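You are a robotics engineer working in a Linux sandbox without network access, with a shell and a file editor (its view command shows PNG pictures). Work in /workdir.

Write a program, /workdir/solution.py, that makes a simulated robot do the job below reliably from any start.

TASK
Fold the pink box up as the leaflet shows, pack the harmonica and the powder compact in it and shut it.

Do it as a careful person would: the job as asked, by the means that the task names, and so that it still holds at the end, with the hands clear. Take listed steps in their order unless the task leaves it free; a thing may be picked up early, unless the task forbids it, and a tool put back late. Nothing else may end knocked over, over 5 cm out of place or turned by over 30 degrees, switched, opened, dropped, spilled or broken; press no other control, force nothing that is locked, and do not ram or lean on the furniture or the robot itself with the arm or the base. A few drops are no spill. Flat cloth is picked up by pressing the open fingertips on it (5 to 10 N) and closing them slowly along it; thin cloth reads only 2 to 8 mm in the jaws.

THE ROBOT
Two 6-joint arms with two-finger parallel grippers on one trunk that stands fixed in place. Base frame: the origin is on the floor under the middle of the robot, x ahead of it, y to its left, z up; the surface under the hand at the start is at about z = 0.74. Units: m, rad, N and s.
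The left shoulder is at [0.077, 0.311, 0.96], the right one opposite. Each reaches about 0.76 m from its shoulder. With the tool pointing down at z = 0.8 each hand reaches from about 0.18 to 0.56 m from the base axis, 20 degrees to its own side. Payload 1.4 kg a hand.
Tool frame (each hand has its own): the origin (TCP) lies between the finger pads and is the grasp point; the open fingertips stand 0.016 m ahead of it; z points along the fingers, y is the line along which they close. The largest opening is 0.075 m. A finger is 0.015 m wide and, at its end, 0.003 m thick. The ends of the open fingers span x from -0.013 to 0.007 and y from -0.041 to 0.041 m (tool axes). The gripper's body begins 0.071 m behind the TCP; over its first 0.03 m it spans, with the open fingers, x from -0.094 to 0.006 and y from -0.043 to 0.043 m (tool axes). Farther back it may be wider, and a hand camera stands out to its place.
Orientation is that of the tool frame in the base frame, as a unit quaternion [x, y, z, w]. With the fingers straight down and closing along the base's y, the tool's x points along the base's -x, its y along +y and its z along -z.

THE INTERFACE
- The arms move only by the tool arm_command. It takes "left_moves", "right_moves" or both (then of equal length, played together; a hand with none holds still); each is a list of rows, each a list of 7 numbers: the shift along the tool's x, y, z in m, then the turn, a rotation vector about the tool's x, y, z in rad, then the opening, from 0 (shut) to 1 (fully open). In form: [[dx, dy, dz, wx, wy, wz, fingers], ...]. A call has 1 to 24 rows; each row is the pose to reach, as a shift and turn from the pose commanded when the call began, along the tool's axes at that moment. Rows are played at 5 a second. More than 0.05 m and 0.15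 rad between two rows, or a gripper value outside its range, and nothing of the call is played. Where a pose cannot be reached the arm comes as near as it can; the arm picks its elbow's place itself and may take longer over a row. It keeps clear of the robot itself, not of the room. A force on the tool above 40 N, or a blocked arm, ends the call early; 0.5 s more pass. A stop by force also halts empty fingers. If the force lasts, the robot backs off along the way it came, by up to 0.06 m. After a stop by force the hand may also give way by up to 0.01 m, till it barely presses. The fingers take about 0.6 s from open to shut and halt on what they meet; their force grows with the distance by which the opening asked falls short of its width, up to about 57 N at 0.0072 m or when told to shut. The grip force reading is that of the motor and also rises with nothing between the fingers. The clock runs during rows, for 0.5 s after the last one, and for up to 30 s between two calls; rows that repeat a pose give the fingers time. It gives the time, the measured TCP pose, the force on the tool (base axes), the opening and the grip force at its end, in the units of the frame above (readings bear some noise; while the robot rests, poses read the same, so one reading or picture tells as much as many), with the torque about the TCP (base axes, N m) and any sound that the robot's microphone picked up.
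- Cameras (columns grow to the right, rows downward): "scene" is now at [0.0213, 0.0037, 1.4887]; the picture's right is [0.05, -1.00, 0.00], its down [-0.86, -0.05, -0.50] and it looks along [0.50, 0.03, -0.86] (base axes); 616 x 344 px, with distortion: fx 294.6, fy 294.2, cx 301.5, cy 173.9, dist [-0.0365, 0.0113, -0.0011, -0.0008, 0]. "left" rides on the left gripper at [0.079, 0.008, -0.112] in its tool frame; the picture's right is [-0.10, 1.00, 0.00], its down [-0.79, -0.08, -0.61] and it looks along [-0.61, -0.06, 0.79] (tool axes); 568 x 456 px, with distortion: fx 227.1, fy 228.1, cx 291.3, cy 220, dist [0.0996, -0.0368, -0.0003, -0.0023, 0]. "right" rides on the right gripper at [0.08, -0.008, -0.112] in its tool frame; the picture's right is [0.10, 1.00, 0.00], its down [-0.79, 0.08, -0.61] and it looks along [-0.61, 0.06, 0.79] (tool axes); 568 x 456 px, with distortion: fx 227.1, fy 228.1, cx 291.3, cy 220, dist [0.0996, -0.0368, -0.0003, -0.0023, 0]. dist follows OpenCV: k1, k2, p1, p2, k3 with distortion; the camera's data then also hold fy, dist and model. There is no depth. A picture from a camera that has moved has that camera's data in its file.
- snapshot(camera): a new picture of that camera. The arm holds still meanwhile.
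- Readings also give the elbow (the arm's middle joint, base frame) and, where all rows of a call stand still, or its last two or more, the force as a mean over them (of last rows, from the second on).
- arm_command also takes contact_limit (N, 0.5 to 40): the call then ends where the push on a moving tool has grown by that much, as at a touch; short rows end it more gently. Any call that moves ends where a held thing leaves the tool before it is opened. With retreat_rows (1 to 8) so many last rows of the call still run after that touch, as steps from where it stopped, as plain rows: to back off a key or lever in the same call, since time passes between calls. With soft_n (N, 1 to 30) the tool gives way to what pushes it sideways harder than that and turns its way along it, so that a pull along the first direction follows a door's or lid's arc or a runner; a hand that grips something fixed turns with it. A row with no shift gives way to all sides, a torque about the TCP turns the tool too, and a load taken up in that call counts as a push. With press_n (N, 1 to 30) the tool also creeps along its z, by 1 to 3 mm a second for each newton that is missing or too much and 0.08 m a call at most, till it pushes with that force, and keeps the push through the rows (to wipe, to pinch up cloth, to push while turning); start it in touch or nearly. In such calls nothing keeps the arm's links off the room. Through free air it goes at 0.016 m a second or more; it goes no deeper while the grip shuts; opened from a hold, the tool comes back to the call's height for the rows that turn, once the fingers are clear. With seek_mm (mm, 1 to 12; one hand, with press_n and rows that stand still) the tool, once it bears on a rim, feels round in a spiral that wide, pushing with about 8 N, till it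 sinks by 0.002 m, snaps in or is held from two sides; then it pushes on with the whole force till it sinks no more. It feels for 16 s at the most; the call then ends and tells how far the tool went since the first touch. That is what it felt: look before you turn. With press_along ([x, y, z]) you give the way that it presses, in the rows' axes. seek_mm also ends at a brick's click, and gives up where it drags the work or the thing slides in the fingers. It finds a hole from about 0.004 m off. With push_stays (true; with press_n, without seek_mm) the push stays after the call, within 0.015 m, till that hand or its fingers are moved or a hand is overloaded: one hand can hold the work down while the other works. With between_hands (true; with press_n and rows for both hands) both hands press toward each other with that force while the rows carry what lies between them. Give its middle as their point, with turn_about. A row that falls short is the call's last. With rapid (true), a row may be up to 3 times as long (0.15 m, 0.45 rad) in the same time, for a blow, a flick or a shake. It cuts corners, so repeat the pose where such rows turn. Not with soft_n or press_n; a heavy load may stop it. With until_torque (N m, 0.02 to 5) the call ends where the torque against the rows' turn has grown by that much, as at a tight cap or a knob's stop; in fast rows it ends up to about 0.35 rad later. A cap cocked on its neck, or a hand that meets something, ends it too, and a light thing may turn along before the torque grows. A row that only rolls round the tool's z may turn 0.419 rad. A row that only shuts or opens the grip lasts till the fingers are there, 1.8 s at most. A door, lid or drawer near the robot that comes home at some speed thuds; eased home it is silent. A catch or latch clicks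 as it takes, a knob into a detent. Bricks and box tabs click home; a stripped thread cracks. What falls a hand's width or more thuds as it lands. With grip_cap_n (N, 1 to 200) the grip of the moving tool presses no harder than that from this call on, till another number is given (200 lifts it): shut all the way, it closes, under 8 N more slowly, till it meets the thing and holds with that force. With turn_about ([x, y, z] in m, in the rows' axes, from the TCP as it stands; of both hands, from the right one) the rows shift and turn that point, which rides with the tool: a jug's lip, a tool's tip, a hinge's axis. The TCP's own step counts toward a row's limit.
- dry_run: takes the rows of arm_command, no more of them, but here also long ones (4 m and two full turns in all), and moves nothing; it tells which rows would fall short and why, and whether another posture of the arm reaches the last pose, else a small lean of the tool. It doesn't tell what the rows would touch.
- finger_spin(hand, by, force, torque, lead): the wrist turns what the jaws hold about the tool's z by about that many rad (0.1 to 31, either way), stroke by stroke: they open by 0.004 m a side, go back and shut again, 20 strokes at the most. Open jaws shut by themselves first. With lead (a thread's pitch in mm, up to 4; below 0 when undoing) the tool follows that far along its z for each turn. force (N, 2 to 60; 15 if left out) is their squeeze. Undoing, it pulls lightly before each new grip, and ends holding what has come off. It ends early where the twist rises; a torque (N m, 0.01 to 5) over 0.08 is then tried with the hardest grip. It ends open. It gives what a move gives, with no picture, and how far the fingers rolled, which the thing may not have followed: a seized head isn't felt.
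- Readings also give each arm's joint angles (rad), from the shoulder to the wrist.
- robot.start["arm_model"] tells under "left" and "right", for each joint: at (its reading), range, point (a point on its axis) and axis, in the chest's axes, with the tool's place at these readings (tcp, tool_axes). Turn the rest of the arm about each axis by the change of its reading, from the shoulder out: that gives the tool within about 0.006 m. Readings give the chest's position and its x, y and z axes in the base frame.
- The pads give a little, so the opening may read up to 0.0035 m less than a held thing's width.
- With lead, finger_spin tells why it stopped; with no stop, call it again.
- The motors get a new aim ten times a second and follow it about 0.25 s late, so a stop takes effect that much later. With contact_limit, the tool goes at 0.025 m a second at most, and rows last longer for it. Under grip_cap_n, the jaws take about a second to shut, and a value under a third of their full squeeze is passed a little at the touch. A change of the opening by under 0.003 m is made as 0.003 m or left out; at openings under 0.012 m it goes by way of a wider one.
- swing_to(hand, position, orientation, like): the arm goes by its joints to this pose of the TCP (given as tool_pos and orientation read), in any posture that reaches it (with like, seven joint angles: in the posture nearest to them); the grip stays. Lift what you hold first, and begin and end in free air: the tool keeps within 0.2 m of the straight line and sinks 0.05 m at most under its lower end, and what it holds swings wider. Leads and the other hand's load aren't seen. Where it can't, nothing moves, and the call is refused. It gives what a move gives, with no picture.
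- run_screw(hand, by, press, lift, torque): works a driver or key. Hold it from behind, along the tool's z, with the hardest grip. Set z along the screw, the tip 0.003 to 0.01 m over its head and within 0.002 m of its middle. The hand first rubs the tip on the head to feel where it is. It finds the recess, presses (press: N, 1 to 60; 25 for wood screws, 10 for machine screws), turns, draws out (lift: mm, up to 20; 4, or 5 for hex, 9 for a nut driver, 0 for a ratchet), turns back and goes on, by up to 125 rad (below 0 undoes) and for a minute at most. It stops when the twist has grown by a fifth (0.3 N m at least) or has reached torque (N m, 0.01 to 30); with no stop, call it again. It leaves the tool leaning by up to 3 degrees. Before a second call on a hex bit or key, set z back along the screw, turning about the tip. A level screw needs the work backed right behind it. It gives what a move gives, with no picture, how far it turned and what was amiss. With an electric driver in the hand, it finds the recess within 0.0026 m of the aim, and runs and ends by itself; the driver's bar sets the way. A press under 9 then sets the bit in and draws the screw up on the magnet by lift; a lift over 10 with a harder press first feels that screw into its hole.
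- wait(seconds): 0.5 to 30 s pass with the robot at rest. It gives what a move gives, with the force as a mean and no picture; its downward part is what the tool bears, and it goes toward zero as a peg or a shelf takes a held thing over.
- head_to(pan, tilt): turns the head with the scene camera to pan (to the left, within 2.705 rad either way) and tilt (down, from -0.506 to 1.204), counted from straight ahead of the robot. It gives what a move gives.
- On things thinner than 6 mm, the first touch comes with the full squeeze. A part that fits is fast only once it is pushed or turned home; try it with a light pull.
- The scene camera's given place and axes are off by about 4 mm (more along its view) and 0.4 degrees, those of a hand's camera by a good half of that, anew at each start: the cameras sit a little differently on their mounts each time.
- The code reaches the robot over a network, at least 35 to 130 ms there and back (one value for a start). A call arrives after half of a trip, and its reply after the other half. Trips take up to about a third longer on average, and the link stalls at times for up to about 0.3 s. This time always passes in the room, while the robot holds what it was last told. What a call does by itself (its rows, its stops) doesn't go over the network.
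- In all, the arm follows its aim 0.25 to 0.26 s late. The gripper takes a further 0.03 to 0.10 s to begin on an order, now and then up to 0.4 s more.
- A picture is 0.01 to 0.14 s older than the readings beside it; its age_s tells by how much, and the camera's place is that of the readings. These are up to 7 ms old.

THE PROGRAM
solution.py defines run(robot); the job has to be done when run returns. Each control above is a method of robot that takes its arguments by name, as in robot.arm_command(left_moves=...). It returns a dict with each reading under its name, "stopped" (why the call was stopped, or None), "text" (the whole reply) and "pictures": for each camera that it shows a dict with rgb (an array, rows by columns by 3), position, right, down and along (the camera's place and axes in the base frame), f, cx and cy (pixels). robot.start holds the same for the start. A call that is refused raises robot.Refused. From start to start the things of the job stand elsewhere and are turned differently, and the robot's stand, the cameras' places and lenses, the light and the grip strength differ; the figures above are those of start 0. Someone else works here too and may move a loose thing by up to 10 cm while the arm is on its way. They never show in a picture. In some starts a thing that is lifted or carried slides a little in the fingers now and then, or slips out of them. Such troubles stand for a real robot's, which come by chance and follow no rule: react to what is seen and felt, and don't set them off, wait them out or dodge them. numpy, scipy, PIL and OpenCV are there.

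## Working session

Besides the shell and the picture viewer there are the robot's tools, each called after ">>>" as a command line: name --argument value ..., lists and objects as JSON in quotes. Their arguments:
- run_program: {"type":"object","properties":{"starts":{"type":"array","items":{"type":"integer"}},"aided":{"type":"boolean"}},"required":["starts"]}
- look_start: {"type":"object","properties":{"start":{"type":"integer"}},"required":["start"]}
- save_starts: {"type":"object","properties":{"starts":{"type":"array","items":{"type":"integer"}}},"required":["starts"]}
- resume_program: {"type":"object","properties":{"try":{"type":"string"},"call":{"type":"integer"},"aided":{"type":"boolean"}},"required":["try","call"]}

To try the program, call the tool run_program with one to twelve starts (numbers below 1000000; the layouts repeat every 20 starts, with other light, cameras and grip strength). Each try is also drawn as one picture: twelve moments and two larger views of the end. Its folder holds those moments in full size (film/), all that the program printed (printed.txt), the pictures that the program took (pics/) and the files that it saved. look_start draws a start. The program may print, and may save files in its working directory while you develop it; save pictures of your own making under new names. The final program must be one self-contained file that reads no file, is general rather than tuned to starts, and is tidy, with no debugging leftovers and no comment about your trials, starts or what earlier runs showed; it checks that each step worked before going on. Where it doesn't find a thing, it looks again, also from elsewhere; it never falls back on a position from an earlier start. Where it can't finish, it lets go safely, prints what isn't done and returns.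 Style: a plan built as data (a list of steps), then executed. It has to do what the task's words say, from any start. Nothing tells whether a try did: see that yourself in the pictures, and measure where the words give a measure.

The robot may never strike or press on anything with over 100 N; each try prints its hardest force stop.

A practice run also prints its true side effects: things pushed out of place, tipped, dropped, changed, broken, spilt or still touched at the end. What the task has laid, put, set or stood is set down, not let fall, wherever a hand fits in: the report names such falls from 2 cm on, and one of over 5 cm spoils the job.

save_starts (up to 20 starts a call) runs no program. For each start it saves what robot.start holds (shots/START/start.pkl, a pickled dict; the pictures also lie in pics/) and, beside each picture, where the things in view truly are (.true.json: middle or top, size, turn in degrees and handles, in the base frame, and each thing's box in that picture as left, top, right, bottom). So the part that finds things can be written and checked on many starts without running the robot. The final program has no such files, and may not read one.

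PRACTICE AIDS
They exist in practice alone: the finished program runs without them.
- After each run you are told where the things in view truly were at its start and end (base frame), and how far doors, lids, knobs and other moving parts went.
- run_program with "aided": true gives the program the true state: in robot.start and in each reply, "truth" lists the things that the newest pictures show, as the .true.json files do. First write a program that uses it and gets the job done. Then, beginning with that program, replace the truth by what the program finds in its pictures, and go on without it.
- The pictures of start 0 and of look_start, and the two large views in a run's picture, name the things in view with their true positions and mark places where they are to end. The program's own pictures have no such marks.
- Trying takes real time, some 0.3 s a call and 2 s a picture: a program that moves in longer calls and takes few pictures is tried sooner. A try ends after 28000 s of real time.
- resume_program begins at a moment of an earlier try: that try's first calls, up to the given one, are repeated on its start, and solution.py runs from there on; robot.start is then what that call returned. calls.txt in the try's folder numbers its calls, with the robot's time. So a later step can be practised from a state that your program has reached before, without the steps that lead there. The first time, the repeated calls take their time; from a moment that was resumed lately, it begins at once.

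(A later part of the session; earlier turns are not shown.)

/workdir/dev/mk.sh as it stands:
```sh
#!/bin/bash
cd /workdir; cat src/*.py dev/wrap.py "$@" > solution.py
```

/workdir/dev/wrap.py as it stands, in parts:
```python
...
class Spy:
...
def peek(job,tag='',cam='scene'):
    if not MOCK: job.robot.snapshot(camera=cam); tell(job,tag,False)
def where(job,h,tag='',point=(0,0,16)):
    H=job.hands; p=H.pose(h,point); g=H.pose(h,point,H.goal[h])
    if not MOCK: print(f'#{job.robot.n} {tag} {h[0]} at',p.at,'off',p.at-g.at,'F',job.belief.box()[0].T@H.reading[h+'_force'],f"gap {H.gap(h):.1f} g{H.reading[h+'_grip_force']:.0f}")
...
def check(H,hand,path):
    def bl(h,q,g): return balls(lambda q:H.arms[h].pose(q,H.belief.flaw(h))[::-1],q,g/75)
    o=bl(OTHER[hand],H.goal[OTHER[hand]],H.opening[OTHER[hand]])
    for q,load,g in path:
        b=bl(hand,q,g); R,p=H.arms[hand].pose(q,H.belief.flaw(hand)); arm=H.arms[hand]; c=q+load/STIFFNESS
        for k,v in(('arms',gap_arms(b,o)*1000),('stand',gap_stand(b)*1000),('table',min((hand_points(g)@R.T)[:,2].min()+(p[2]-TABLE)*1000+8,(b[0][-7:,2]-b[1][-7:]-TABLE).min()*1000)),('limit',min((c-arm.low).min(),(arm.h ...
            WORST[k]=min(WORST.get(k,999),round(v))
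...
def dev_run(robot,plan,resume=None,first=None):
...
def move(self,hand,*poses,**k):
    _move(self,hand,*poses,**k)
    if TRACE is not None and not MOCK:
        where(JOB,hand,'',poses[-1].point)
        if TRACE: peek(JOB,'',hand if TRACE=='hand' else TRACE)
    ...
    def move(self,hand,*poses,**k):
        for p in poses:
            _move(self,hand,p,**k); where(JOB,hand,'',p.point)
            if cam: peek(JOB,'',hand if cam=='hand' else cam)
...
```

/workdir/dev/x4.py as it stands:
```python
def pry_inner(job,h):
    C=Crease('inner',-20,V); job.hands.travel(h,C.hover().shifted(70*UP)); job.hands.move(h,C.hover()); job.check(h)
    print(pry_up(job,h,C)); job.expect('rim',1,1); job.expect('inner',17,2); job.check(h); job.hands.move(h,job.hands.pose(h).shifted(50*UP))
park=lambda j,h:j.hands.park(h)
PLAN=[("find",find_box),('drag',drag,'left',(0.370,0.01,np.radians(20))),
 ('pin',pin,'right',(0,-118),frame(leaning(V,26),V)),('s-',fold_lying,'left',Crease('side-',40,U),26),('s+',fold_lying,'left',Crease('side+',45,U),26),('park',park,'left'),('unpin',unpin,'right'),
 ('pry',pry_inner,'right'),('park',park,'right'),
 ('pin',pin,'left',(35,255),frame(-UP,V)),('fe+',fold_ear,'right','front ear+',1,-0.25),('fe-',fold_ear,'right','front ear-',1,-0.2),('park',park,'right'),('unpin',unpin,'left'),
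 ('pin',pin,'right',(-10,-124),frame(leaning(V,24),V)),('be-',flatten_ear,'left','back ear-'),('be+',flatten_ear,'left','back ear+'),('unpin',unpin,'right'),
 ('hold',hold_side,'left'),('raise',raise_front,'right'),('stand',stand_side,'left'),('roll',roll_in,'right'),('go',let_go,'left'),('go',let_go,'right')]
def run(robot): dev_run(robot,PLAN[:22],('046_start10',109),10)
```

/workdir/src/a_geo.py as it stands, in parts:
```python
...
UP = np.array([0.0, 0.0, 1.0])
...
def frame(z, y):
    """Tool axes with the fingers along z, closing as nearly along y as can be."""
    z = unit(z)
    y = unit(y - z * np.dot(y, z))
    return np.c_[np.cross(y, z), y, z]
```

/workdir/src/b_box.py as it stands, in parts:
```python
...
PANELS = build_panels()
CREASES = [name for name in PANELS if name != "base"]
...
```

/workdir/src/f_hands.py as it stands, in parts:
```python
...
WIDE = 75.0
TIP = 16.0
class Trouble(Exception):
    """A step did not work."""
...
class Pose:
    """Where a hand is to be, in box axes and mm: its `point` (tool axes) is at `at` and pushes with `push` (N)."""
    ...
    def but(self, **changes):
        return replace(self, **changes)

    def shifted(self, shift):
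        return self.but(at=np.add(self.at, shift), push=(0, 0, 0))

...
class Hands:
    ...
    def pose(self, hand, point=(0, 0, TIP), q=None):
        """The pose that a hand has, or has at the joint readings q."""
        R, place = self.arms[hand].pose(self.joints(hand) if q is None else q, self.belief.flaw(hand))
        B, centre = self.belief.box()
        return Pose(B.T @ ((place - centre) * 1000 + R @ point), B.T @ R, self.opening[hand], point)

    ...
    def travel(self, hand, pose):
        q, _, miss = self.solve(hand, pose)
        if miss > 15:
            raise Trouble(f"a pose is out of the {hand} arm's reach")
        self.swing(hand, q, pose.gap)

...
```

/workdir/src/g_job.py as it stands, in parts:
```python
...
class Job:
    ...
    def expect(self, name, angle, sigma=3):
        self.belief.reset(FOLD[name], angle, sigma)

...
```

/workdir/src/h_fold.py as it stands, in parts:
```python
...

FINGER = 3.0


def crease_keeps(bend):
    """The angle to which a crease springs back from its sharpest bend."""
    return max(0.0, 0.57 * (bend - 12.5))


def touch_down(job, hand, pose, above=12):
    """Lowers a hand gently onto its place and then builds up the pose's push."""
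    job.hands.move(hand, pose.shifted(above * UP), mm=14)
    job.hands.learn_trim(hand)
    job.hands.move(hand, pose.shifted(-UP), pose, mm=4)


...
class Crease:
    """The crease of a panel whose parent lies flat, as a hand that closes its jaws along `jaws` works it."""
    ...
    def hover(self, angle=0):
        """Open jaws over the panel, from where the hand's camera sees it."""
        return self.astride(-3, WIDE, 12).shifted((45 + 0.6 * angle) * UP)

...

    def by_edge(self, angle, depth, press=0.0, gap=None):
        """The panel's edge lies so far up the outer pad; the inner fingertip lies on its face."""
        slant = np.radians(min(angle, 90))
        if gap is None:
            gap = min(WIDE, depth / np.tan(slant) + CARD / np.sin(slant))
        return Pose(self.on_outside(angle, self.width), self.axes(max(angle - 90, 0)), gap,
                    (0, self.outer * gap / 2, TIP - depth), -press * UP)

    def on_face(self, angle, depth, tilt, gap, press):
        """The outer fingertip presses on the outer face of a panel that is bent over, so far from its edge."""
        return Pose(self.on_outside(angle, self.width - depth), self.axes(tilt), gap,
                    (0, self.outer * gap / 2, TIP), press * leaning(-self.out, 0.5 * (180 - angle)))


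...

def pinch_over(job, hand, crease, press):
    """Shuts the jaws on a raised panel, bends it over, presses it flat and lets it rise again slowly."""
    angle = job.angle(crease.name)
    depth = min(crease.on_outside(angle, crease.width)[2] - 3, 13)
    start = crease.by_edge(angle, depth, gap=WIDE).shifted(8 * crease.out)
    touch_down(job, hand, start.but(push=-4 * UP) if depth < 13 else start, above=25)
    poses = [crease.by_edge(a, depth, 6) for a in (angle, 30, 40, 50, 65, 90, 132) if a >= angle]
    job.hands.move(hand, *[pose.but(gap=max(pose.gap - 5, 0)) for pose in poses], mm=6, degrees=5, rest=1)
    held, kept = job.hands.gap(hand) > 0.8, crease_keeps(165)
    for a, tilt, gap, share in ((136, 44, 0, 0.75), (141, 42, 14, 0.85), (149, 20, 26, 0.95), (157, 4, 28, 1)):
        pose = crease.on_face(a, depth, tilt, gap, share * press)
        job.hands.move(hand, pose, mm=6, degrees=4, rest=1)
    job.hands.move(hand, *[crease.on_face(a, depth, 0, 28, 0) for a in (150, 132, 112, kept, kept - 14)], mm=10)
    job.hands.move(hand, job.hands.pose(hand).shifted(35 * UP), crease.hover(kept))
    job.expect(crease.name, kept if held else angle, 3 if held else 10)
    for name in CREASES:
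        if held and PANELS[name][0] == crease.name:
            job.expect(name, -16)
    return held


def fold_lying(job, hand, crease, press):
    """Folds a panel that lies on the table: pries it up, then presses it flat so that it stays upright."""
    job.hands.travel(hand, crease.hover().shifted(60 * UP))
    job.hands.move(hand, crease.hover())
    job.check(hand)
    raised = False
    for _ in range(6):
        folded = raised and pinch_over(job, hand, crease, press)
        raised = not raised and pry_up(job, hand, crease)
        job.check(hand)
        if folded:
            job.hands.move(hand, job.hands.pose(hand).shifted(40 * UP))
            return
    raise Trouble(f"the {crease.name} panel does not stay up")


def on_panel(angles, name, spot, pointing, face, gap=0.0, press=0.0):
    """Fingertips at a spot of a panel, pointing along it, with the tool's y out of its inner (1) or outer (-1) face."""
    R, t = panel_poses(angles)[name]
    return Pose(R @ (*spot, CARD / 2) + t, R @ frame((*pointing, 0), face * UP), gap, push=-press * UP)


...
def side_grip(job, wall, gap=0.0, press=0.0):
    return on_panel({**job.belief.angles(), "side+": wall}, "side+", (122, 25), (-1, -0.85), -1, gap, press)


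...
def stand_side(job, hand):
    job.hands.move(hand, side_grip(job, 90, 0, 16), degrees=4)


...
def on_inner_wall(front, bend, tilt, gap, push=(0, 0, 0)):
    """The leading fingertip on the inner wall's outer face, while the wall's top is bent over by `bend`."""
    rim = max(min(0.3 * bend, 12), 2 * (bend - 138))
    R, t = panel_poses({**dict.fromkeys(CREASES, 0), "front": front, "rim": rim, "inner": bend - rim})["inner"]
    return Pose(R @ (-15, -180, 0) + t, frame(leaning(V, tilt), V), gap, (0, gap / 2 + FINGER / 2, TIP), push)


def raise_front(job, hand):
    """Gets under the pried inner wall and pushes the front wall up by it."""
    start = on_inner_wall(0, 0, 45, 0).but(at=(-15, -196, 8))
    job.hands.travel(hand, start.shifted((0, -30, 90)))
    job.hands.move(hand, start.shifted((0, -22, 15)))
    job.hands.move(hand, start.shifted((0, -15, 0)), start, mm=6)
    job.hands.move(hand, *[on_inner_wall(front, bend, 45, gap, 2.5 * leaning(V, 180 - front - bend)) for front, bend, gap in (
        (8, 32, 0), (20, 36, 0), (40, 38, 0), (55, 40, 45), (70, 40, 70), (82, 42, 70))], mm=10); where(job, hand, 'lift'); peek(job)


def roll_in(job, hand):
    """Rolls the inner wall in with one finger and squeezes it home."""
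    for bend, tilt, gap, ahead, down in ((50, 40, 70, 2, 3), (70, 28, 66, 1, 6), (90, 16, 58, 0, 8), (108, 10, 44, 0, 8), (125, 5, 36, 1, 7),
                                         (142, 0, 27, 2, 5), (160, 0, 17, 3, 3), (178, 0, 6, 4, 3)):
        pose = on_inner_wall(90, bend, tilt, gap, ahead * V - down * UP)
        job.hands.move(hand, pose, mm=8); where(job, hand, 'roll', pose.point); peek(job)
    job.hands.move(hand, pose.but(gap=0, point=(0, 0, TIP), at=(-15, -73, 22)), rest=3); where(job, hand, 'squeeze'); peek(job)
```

```bash
cd /workdir; python3 - <<'E'
s=open('src/h_fold.py').read()
a=s.index('def pinch_over'); b=s.index('def fold_lying')
s=s[:a]+'''def pinch_up(job, hand, crease, top):
    """Shuts the jaws on a raised panel, which stands it up, and bends it on to `top`. True if they hold it."""
    angle = job.angle(crease.name)
    touch_down(job, hand, crease.by_edge(angle, gap=WIDE).shifted(8 * crease.out), above=25)
    poses = [crease.by_edge(a, 6) for a in (angle, 30, 40, 50, 65, 90, top) if a >= angle]
    job.hands.move(hand, *[pose.but(gap=max(pose.gap - 5, 0)) for pose in poses], mm=6, degrees=5, rest=1)
    return job.hands.gap(hand) > 0.8


def press_flat(job, hand, crease, press):
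    """Bends a raised panel over, presses it flat and lets it rise again slowly."""
    held, kept = pinch_up(job, hand, crease, 132), crease_keeps(165)
    for a, tilt, gap, share in ((136, 44, 0, 0.75), (141, 42, 14, 0.85), (149, 20, 26, 0.95), (157, 4, 28, 1)):
        job.hands.move(hand, crease.on_face(a, tilt, gap, share * press), mm=6, degrees=4, rest=1)
    job.hands.move(hand, *[crease.on_face(a, 0, 28, 0) for a in (150, 132, 112, kept, kept - 14)], mm=10)
    job.hands.move(hand, job.hands.pose(hand).shifted(35 * UP), crease.hover(kept))
    job.expect(crease.name, kept if held else 10, 3 if held else 10)
    for name in CREASES:
        if held and PANELS[name][0] == crease.name:
            job.expect(name, -17)
    return held


'''+s[b:]
s=s.replace("pinch_over(job, hand, crease, press)","press_flat(job, hand, crease, press)")
s=s.replace("def by_edge(self, angle, depth, press=0.0, gap=None):","def by_edge(self, angle, press=0.0, gap=None):").replace("so far up the outer pad","a little way up the outer pad").replace("depth / np.tan(slant)","BITE / np.tan(slant)").replace("TIP - depth)","TIP - BITE)")
s=s.replace("def on_face(self, angle, depth, tilt, gap, press):","def on_face(self, angle, tilt, gap, press):").replace(", so far from its edge.",".").replace("self.width - depth","self.width - BITE").replace("FINGER = 3.0\n","FINGER = 3.0\nBITE = 13.0\n")
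a=s.index('def raise_front'); b=s.index('def roll_in')
s=s[:a]+'''def raise_front(job, hand):
    """Pinches the pried inner wall and carries the front wall up by it."""
    def grip(front, bend, gap=0.0):
        angles = {**job.belief.angles(), "front": front, "rim": 0.1 * bend, "inner": 0.9 * bend}
        return on_panel(angles, "inner", (-15, -200 + BITE), (0, 1), 1, gap)

    crease = Crease("inner", -15, V)
    job.hands.travel(hand, crease.hover().shifted(70 * UP))
    job.hands.move(hand, crease.hover())
    job.check(hand)
    if not pinch_up(job, hand, crease, 90):
        raise Trouble("the jaws missed the inner wall")
    where(job, hand, 'pinch'); peek(job)
    job.hands.move(hand, *[grip(front, 90 - 0.75 * front) for front in range(0, 85, 14)], mm=10, rest=1)
    held = job.hands.gap(hand) > 0.8
    where(job, hand, 'lift'); peek(job)
    job.hands.move(hand, grip(65, 35), grip(45, 40), grip(45, 40, 50), grip(45, 40, 50).shifted(35 * UP), mm=12)
    peek(job)


'''+s[b:]
s=s.replace('''squeezes it home."""
''','''squeezes it home."""
    start = on_inner_wall(45, 42, 38, 70)
    job.hands.move(hand, job.hands.pose(hand).but(gap=70).shifted(-35 * V), start.shifted((0, -25, 35)), start.shifted((0, -22, 0)))
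    job.hands.move(hand, start, *[on_inner_wall(front, bend, 38, 70, 2 * V) for front, bend in ((60, 46), (78, 52))], mm=10)
    where(job, hand, 'up', start.point); peek(job)
''').replace("((50, 40, 70, 2, 3), (70,","((60, 34, 70, 2, 4), (75,")
open('src/h_fold.py','w').write(s)
E
sed -i "s/^def run.*/def run(robot): dev_run(robot,PLAN[:22],('049_start10',160),19)/" dev/x4.py; dev/mk.sh dev/x4.py;  OMP_NUM_THREADS=1 python3 dev/feas.py 370,10,20 v
```

```text
True
(370.0, 10.0, 20.0) be- s13 | raise a22
```

>>> resume_program --try "049_start10" --call 160 --aided true

```text
start 10: the program ran to its end; ended at 321 s after 33 calls; force stops 0; side effects: parcel box front is still touched; parcel box inner is still touched; parcel box right side is still touched; picture: runs/050_start10/film.png
truly, at the start (base frame, m): pink box middle [0.351, 0.054, 0.741], turned 23.0 degrees; harmonica middle [0.589, 0.187, 0.749], turned -7.0 degrees; pink box inside top [0.35, 0.056, 0.743], turned 23.0 degrees; powder compact middle [0.608, -0.156, 0.748], turned -63.0 degrees; cedar ring middle [0.335, 0.505, 0.79], turned -81.0 degrees; folded orange t-shirt middle [0.336, 0.51, 0.771], turned -89.0 degrees; folded red t-shirt middle [0.335, 0.502, 0.75], turned -91.0 degrees; pink box left front ear middle [0.29, -0.084, 0.741], turned to -0.0 degrees (shut 90.0, open 0.0); pink box wall top middle [0.406, -0.074, 0.741], turned to -0.0 degrees (shut 90.0, open 0.0); pink box inner wall middle [0.419, -0.104, 0.741], turned to -0.0 degrees (shut 90.0, open 0.0); pink box front wall middle [0.393, -0.044, 0.741], turned to -0.0 degrees (shut 90.0, open 0.0); pink box left side middle [0.249, 0.01, 0.741], turned to -0.0 degrees (shut 90.0, open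 0.0); pink box right front ear middle [0.494, 0.004, 0.741], turned to -0.0 degrees (shut 90.0, open 0.0); pink box lid flap middle [0.232, 0.333, 0.741], turned to 0.0 degrees (shut 90.0, open 0.0); pink box left back ear middle [0.209, 0.105, 0.741], turned to 0.0 degrees (shut 90.0, open 0.0); blue shorts middle [0.571, 0.48, 0.775], its own corners (two of the hem, then the upper outer ends) [[0.522, 0.496, 0.745], [0.564, 0.38, 0.745], [0.605, 0.428, 0.745], [0.602, 0.473, 0.745]], the middle of its top edge [0.665, 0.509, 0.749], 26% lying open
truly, at the end (base frame, m): pink box middle [0.361, 0.019, 0.741], turned 20.0 degrees; harmonica middle [0.589, 0.187, 0.749], turned -7.0 degrees; pink box inside top [0.36, 0.021, 0.743], turned 20.0 degrees; powder compact middle [0.608, -0.156, 0.748], turned -63.0 degrees; pink box wall top middle [0.388, -0.054, 0.804], turned to -4.9 degrees (shut 90.0, open 0.0); pink box inner wall middle [0.379, -0.03, 0.793], turned to 125.1 degrees (shut 90.0, open 0.0); pink box right side middle [0.436, 0.047, 0.771], turned to 92.0 degrees (shut 90.0, open 0.0); pink box front wall middle [0.387, -0.053, 0.771], turned to 88.8 degrees (shut 90.0, open 0.0); pink box right back ear middle [0.384, 0.105, 0.77], turned to 91.4 degrees (shut 90.0, open 0.0); pink box left front ear middle [0.337, -0.068, 0.771], turned to 89.5 degrees (shut 90.0, open 0.0); pink box left side middle [0.284, -0.009, 0.771], turned to 89.2 degrees (shut 90.0, open 0.0); pink box back wall middle [0.324, 0.119, 0.741], turned to 0.1 degrees (shut 90.0, open 0.0); pink box left back ear middle [0.286, 0.07, 0.771], turned to 89.8 degrees (shut 90.0, open 0.0); pink box right lid wing middle [0.382, 0.251, 0.742], turned to 0.2 degrees (shut 90.0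, open 0.0); pink box lid middle [0.29, 0.214, 0.742], turned to -0.1 degrees (shut 90.0, open 0.0); pink box left lid wing middle [0.195, 0.183, 0.742], turned to 0.2 degrees (shut 90.0, open 0.0)
truly, parts that move: pink box left front ear turns from 90 (shut) to 0 (open) degrees: -0 at the start, -18.4 to 162.4 on the way, 89.5 at the end; pink box wall top turns from 90 (shut) to 0 (open) degrees: -0 at the start, -4.9 to 12.2 on the way, -4.9 at the end; pink box inner wall turns from 90 (shut) to 0 (open) degrees: -0 at the start, -0 to 125.1 on the way, 125.1 at the end; pink box front wall turns from 90 (shut) to 0 (open) degrees: -0 at the start, -0.3 to 88.8 on the way, 88.8 at the end; pink box left side turns from 90 (shut) to 0 (open) degrees: -0 at the start, -0 to 91.9 on the way, 89.2 at the end; pink box right front ear turns from 90 (shut) to 0 (open) degrees: -0 at the start, -17.2 to 153.8 on the way, 102.9 at the end; pink box lid flap turns from 90 (shut) to 0 (open) degrees: 0 at the start, 0 to 0.2 on the way, 0.2 at the end; pink box left back ear turns from 90 (shut) to 0 (open) degrees: 0 at the start, -18.6 to 172.1 on the way, 89.8 at the end
== 19 raise @160 t=283.8
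#163 r(77, 151) box(361,18,20) err[-0.4 -1.6  0.2] s+=75/90 fe+=83/87
#166 pinch r at [ -15.7 -144.7   41.8] off [-0.7 -2.2 -4.2] F [-2.9 -1.4  1.4] gap 2.2 g47
#167  box(361,18,20) inner=77 rim=11
#168 lift r at [-15.  -77.1 104. ] off [ -0.  -10.   -4.7] F [-5.3 -5.3 -2.5] gap 2.2 g47
#169  box(361,18,20,tilt1) inner=31 rim=2 front=79 fe-=89 fe+=86
#171  box(361,18,20) inner=35 fe+=83 front=37 fe-=87
== 20 stand @171 t=302.0
== 21 roll @172 t=303.5
#174 up r at [-14.2 -61.  102.5] off [0.8 4.8 6.6] F [ 6.2 -2.8 -0.8] gap 69.8 g0
#175  box(361,18,20) inner=67 rim=8 s+=90 front=65 fe+=88
#176 roll r at [-14.6 -42.8  85.2] off [ 0.4  0.5 -2.2] F [ 0.1 -1.3  1.5] gap 69.8 g0
#177  box(361,18,20) inner=79 rim=12 front=71
#178 roll r at [-15.1 -43.8  68.5] off [ -0.1  -4.6 -10. ] F [-0.1  0.3  0.8] gap 65.8 g0
#179  box(361,18,20) inner=98 front=68
#180 roll r at [-15.1 -45.5  59.9] off [-0.1 -8.  -9. ] F [-3.3 -2.6  4.6] gap 58.5 g0
#181  box(361,18,20) inner=106 fe-=89 s-=90
#182 roll r at [-15.1 -50.4  57.2] off [ -0.1 -11.5   0.1] F [-3.8 -5.4  9.9] gap 44.5 g5
#183  box(361,19,20) inner=111 rim=7 front=73 fe-=96 fe+=92
#184 roll r at [-14.8 -48.5  54.8] off [ 0.2 -5.   7.7] F [-5.3 -2.7  9.6] gap 37.2 g7
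#185  box(361,19,20) rim=5 front=82 fe-=89 fe+=103
#186 roll r at [-14.5 -50.7  54.3] off [ 0.5  0.1 15.6] F [-3.7 -6.4 11.2] gap 33.0 g30
#187  box(361,19,20) rim=0 inner=117 s+=92 front=86 fe+=105
#188 roll r at [-14.6 -54.1  53.9] off [ 0.4  3.3 23.1] F [ 2.5 -4.8 14.6] gap 31.0 g42
#189  box(361,19,20) inner=119
#190 roll r at [-14.6 -59.9  53.5] off [ 0.4  6.9 29.2] F [ 1.8 -6.1 16.8] gap 28.0 g51
#191  box(361,19,20) rim=-4 inner=122 front=88
#192 squeeze r at [-14.7 -64.4  53.2] off [ 0.3  8.6 31.2] F [ 0.1 -5.3 17.6] gap 25.5 g51
#193  box(361,19,20) inner=125 fe+=103
== end @193 t=320.9
```

```bash
cd /workdir; python3 - <<'E'
s=open('src/h_fold.py').read()
a=s.index('def roll_in')
s=s[:a]+'''def roll_in(job, hand):
    """Holds the front wall upright with one finger, rolls the inner wall in with the other and squeezes it home."""
    start = on_inner_wall(45, 42, 38, 70)
    job.hands.move(hand, job.hands.pose(hand).but(gap=70).shifted(-35 * V), start.shifted((0, -25, 35)), start.shifted((0, -22, 0)))
    job.hands.move(hand, start, *[on_inner_wall(front, bend, 40, gap, 2 * V - 2 * UP)
                                  for front, bend, gap in ((50, 58, 70), (65, 66, 70), (80, 70, 62))], mm=10)
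    where(job, hand, 'up', start.but(gap=62, point=(0, 32.5, 16)).point); peek(job)
    for bend, tilt, gap, ahead, down in ((72, 42, 47, 5, 4), (90, 30, 43, 4, 7), (110, 14, 37, 5, 8), (130, 4, 31, 5, 8),
                                         (148, 0, 22, 6, 7), (164, 0, 13, 6, 5), (178, 0, 6, 6, 4)):
        pose = on_inner_wall(90, bend, tilt, gap, ahead * V - down * UP)
        job.hands.move(hand, pose, mm=8); where(job, hand, 'roll', pose.point); peek(job)
    job.hands.move(hand, pose.but(gap=0, point=(0, 0, TIP), at=(-15, -73, 22)), rest=3); where(job, hand, 'squeeze'); peek(job)
'''
s=s.replace("side_grip(job, 90, 0, 16)","side_grip(job, 88, 0, 16)")
open('src/h_fold.py','w').write(s)
E
sed -i "s/^def run.*/def run(robot): dev_run(robot,PLAN[:22],('050_start10',171),20)/" dev/x4.py; dev/mk.sh dev/x4.py;  OMP_NUM_THREADS=1 python3 dev/feas.py 370,10,20 v
```

```text
True
(370.0, 10.0, 20.0) be- s13 | raise a22
```

>>> resume_program --try "050_start10" --call 171 --aided true

```text
start 10: the program ran to its end; ended at 321 s after 21 calls; force stops 0; side effects: parcel box front is still touched; parcel box inner is still touched; parcel box right side is still touched; picture: runs/051_start10/film.png
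truly, at the start (base frame, m): pink box middle [0.351, 0.054, 0.741], turned 23.0 degrees; harmonica middle [0.589, 0.187, 0.749], turned -7.0 degrees; pink box inside top [0.35, 0.056, 0.743], turned 23.0 degrees; powder compact middle [0.608, -0.156, 0.748], turned -63.0 degrees; cedar ring middle [0.335, 0.505, 0.79], turned -81.0 degrees; folded orange t-shirt middle [0.336, 0.51, 0.771], turned -89.0 degrees; folded red t-shirt middle [0.335, 0.502, 0.75], turned -91.0 degrees; pink box left front ear middle [0.29, -0.084, 0.741], turned to -0.0 degrees (shut 90.0, open 0.0); pink box wall top middle [0.406, -0.074, 0.741], turned to -0.0 degrees (shut 90.0, open 0.0); pink box inner wall middle [0.419, -0.104, 0.741], turned to -0.0 degrees (shut 90.0, open 0.0); pink box front wall middle [0.393, -0.044, 0.741], turned to -0.0 degrees (shut 90.0, open 0.0); pink box left side middle [0.249, 0.01, 0.741], turned to -0.0 degrees (shut 90.0, open 0.0); pink box right front ear middle [0.494, 0.004, 0.741], turned to -0.0 degrees (shut 90.0, open 0.0); pink box lid flap middle [0.232, 0.333, 0.741], turned to 0.0 degrees (shut 90.0, open 0.0); pink box left back ear middle [0.209, 0.105, 0.741], turned to 0.0 degrees (shut 90.0, open 0.0); blue shorts middle [0.571, 0.48, 0.775], its own corners (two of the hem, then the upper outer ends) [[0.522, 0.496, 0.745], [0.564, 0.38, 0.745], [0.605, 0.428, 0.745], [0.602, 0.473, 0.745]], the middle of its top edge [0.665, 0.509, 0.749], 26% lying open
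truly, at the end (base frame, m): pink box middle [0.36, 0.022, 0.741], turned 19.0 degrees; pink box inside top [0.359, 0.024, 0.743], turned 19.0 degrees; powder compact middle [0.608, -0.156, 0.748], turned -63.0 degrees; pink box inner wall middle [0.383, -0.044, 0.775], turned to 122.1 degrees (shut 90.0, open 0.0); pink box front wall middle [0.385, -0.05, 0.771], turned to 90.5 degrees (shut 90.0, open 0.0); pink box wall top middle [0.384, -0.047, 0.802], turned to 57.3 degrees (shut 90.0, open 0.0); pink box left front ear middle [0.334, -0.064, 0.772], turned to 90.0 degrees (shut 90.0, open 0.0); pink box right side middle [0.437, 0.049, 0.771], turned to 89.2 degrees (shut 90.0, open 0.0); pink box right back ear middle [0.386, 0.108, 0.771], turned to 91.3 degrees (shut 90.0, open 0.0); pink box right front ear middle [0.434, -0.03, 0.771], turned to 90.0 degrees (shut 90.0, open 0.0); pink box left side middle [0.282, -0.005, 0.771], turned to 88.7 degrees (shut 90.0, open 0.0); pink box back wall middle [0.325, 0.122, 0.742], turned to 0.0 degrees (shut 90.0, open 0.0); pink box left back ear middle [0.286, 0.074, 0.772], turned to 89.7 degrees (shut 90.0, open 0.0); pink box right lid wing middle [0.384, 0.254, 0.742], turned to 0.2 degrees (shut 90.0, open 0.0); pink box lid middle [0.292, 0.218, 0.742], turned to -0.0 degrees (shut 90.0, open 0.0); pink box left lid wing middle [0.197, 0.188, 0.742], turned to 0.2 degrees (shut 90.0, open 0.0)
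truly, parts that move: pink box left front ear turns from 90 (shut) to 0 (open) degrees: -0 at the start, -0 to 90.2 on the way, 90 at the end; pink box wall top turns from 90 (shut) to 0 (open) degrees: -0 at the start, -0 to 57.3 on the way, 57.3 at the end; pink box inner wall turns from 90 (shut) to 0 (open) degrees: -0 at the start, -0 to 133.4 on the way, 122.1 at the end; pink box front wall turns from 90 (shut) to 0 (open) degrees: -0 at the start, -0 to 90.5 on the way, 90.5 at the end; pink box left side turns from 90 (shut) to 0 (open) degrees: -0 at the start, -0 to 88.7 on the way, 88.7 at the end; pink box right front ear turns from 90 (shut) to 0 (open) degrees: -0 at the start, -0 to 90 on the way, 90 at the end; pink box lid flap turns from 90 (shut) to 0 (open) degrees: 0 at the start, 0 to 0 on the way, 0 at the end; pink box left back ear turns from 90 (shut) to 0 (open) degrees: 0 at the start, 0 to 89.8 on the way, 89.7 at the end
== 20 stand @171 t=302.0
== 21 roll @172 t=303.5
#174 up r at [-14.3 -51.   88.7] off [0.7 3.7 2.1] F [ 4.7 -1.  -0.2] gap 61.7 g0
#175  box(361,19,20) inner=80 rim=11 s+=89 front=66 fe+=88
#176 roll r at [-16.  -40.3  77.7] off [-1.  -0.4 -2.7] F [ 0.5 -5.2  3.9] gap 47.8 g3
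#177  box(361,19,20) rim=8 inner=71 front=90 fe-=90 fe+=90
#178 roll r at [-16.4 -38.8  60.2] off [-1.4 -1.2 -8.7] F [-2.2 -2.6  2.5] gap 42.3 g2
#179  box(361,19,20) rim=13 inner=95
#180 roll r at [-16.4 -38.9  47.4] off [-1.4  0.4 -8.6] F [-5.5 -5.3  4.4] gap 37.2 g3
#181  box(360,19,20) inner=112
  #182 STOP in row 2 (right hand): the held thing left the tool; the commanded 
#183 roll r at [-17.6 -43.3  36.2] off [-2.6  2.  -8.1] F [-4.8 -6.2  7.5] gap 29.7 g4
#184  box(360,20,20) inner=133 rim=10
#185 roll r at [-17.9 -50.3  33.3] off [-2.9  2.7 -2.8] F [-6.6 -9.1  7. ] gap 22.0 g15
#186  box(360,21,20) rim=20
#187 roll r at [-17.9 -57.   32.4] off [-2.9  2.2  3.2] F [ 2.6 -4.8  9.7] gap 15.0 g16
#188  box(360,22,19) inner=128 rim=38
#189 roll r at [-17.4 -63.3  31. ] off [-2.4  3.5  6.7] F [ 1.7 -5.1  9.8] gap 9.0 g22
#190  box(360,22,19) inner=123 rim=55
#191 squeeze r at [-17.6 -68.   30.7] off [-2.6  5.   8.7] F [ 0.4 -2.9 10.2] gap 8.0 g51
#192  box(360,22,19) rim=57
== end @192 t=320.5
```

```bash
cd /workdir
cat >> dev/x4.py <<'E'
def seat(job,h):
    p=Pose((-17,-70,30),frame(-UP,V),0)
    for cap,down in ((57,22),(57,32),(30,32),(18,32)):
        job.hands.move(h,job.hands.pose(h).but(gap=0,axes=p.axes,push=2*V-down*UP),rest=8,grip_cap_n=cap); where(job,h,'seat'); peek(job)
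PLAN.insert(22,('seat',seat,'right'))
def run(robot): dev_run(robot,PLAN[:23],('051_start10',192),22)
E
dev/mk.sh dev/x4.py
```

```text
(no output)
```

>>> resume_program --try "051_start10" --call 192 --aided true

```text
start 10: the program ran to its end; ended at 330 s after 7 calls; force stops 1, the hardest at 40 N; side effects: parcel box front is still touched; parcel box inner is still touched; parcel box right side is still touched; picture: runs/052_start10/film.png
truly, at the start (base frame, m): pink box middle [0.351, 0.054, 0.741], turned 23.0 degrees; harmonica middle [0.589, 0.187, 0.749], turned -7.0 degrees; pink box inside top [0.35, 0.056, 0.743], turned 23.0 degrees; powder compact middle [0.608, -0.156, 0.748], turned -63.0 degrees; cedar ring middle [0.335, 0.505, 0.79], turned -81.0 degrees; folded orange t-shirt middle [0.336, 0.51, 0.771], turned -89.0 degrees; folded red t-shirt middle [0.335, 0.502, 0.75], turned -91.0 degrees; pink box left front ear middle [0.29, -0.084, 0.741], turned to -0.0 degrees (shut 90.0, open 0.0); pink box wall top middle [0.406, -0.074, 0.741], turned to -0.0 degrees (shut 90.0, open 0.0); pink box inner wall middle [0.419, -0.104, 0.741], turned to -0.0 degrees (shut 90.0, open 0.0); pink box front wall middle [0.393, -0.044, 0.741], turned to -0.0 degrees (shut 90.0, open 0.0); pink box left side middle [0.249, 0.01, 0.741], turned to -0.0 degrees (shut 90.0, open 0.0); pink box right front ear middle [0.494, 0.004, 0.741], turned to -0.0 degrees (shut 90.0, open 0.0); pink box lid flap middle [0.232, 0.333, 0.741], turned to 0.0 degrees (shut 90.0, open 0.0); pink box left back ear middle [0.209, 0.105, 0.741], turned to 0.0 degrees (shut 90.0, open 0.0); blue shorts middle [0.571, 0.48, 0.775], its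 own corners (two of the hem, then the upper outer ends) [[0.522, 0.496, 0.745], [0.564, 0.38, 0.745], [0.605, 0.428, 0.745], [0.602, 0.473, 0.745]], the middle of its top edge [0.665, 0.509, 0.749], 26% lying open
truly, at the end (base frame, m): pink box middle [0.359, 0.021, 0.742], turned 19.0 degrees; pink box inside top [0.359, 0.023, 0.744], turned 19.0 degrees; powder compact middle [0.608, -0.156, 0.748], turned -63.0 degrees; pink box inner wall middle [0.383, -0.045, 0.775], turned to 119.0 degrees (shut 90.0, open 0.0); pink box front wall middle [0.385, -0.051, 0.772], turned to 90.4 degrees (shut 90.0, open 0.0); pink box wall top middle [0.384, -0.047, 0.803], turned to 60.5 degrees (shut 90.0, open 0.0); pink box left front ear middle [0.334, -0.065, 0.772], turned to 90.0 degrees (shut 90.0, open 0.0); pink box right side middle [0.437, 0.049, 0.771], turned to 89.2 degrees (shut 90.0, open 0.0); pink box right back ear middle [0.385, 0.107, 0.772], turned to 91.3 degrees (shut 90.0, open 0.0); pink box right front ear middle [0.433, -0.03, 0.772], turned to 90.0 degrees (shut 90.0, open 0.0); pink box left side middle [0.282, -0.006, 0.772], turned to 88.7 degrees (shut 90.0, open 0.0); pink box back wall middle [0.324, 0.122, 0.742], turned to 0.1 degrees (shut 90.0, open 0.0); pink box left back ear middle [0.285, 0.073, 0.772], turned to 89.7 degrees (shut 90.0, open 0.0); pink box right lid wing middle [0.383, 0.253, 0.742], turned to 0.2 degrees (shut 90.0, open 0.0); pink box lid middle [0.291, 0.217, 0.742], turned to 0.0 degrees (shut 90.0, open 0.0); pink box left lid wing middle [0.196, 0.187, 0.742], turned to 0.2 degrees (shut 90.0, open 0.0)
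truly, parts that move: pink box left front ear turns from 90 (shut) to 0 (open) degrees: -0 at the start, -0 to 90.2 on the way, 90 at the end; pink box wall top turns from 90 (shut) to 0 (open) degrees: -0 at the start, -0 to 60.5 on the way, 60.5 at the end; pink box inner wall turns from 90 (shut) to 0 (open) degrees: -0 at the start, -0 to 133.4 on the way, 119 at the end; pink box front wall turns from 90 (shut) to 0 (open) degrees: -0 at the start, -0 to 90.5 on the way, 90.4 at the end; pink box left side turns from 90 (shut) to 0 (open) degrees: -0 at the start, -0 to 88.7 on the way, 88.7 at the end; pink box right front ear turns from 90 (shut) to 0 (open) degrees: -0 at the start, -0 to 90 on the way, 90 at the end; pink box lid flap turns from 90 (shut) to 0 (open) degrees: 0 at the start, 0 to 0 on the way, 0 at the end; pink box left back ear turns from 90 (shut) to 0 (open) degrees: 0 at the start, 0 to 89.8 on the way, 89.7 at the end
== 22 seat @192 t=320.5
#193 seat r at [-18.2 -69.1  28.9] off [-0.6 -1.2 -1.9] F [ 2.2 -1.9 19.7] gap 8.0 g51
#194  box(360,22,19) inner=121
#195 seat r at [-20.8 -70.6  26.1] off [-2.6 -1.5 -2.8] F [ 0.4 -2.  29. ] gap 8.0 g51
#196  box(360,22,19) rim=59
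#197 seat r at [-20.4 -70.6  25.7] off [ 0.3  0.  -0.3] F [ 1.  -0.6 30.6] gap 8.5 g32
#198  box(360,22,19)
  #199 STOP in row 2 (right hand): the force on the tool passed its limit at 40
FAILED in seat Trouble('the right arm was stopped: stopped in row 2 (right hand): the force on the tool passed its limit at 40 N (the readings are from after the stop); the commanded pose is now the measured one')
```

```bash
cd /workdir; ls; ls src dev; wc -l src/*.py dev/*.py
```

```text
dev
pics
runs
shots
solution.py
src
start0
v
dev:
cam.py
col.py
e1.py
e10.py
e11.py
e2.py
e3.py
e4.py
e5.py
e6.py
e7.py
e8.py
e9.py
feas.py
fit0.py
fitcol.py
kin.py
lib0.py
lib1.py
lib2.py
load.py
mk.sh
mock.py
off.py
p.sh
show.py
wrap.py
x1.py
x2.py
x3.py
x4.py
x5.py

src:
a_geo.py
b_box.py
c_view.py
d_arm.py
e_belief.py
f_hands.py
g_job.py
h_fold.py
   44 src/a_geo.py
   78 src/b_box.py
  158 src/c_view.py
   60 src/d_arm.py
  131 src/e_belief.py
  142 src/f_hands.py
   72 src/g_job.py
  278 src/h_fold.py
   12 dev/cam.py
   15 dev/col.py
   19 dev/e1.py
   35 dev/e10.py
   23 dev/e11.py
   11 dev/e2.py
   14 dev/e3.py
   18 dev/e4.py
   18 dev/e5.py
   28 dev/e6.py
   19 dev/e7.py
   19 dev/e8.py
   23 dev/e9.py
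   30 dev/feas.py
   37 dev/fit0.py
   44 dev/fitcol.py
   28 dev/kin.py
   59 dev/lib0.py
   47 dev/lib1.py
   31 dev/lib2.py
   22 dev/load.py
   22 dev/mock.py
   17 dev/off.py
   17 dev/show.py
  115 dev/wrap.py
    9 dev/x1.py
    9 dev/x2.py
   31 dev/x3.py
   17 dev/x4.py
    3 dev/x5.py
 1755 total
```

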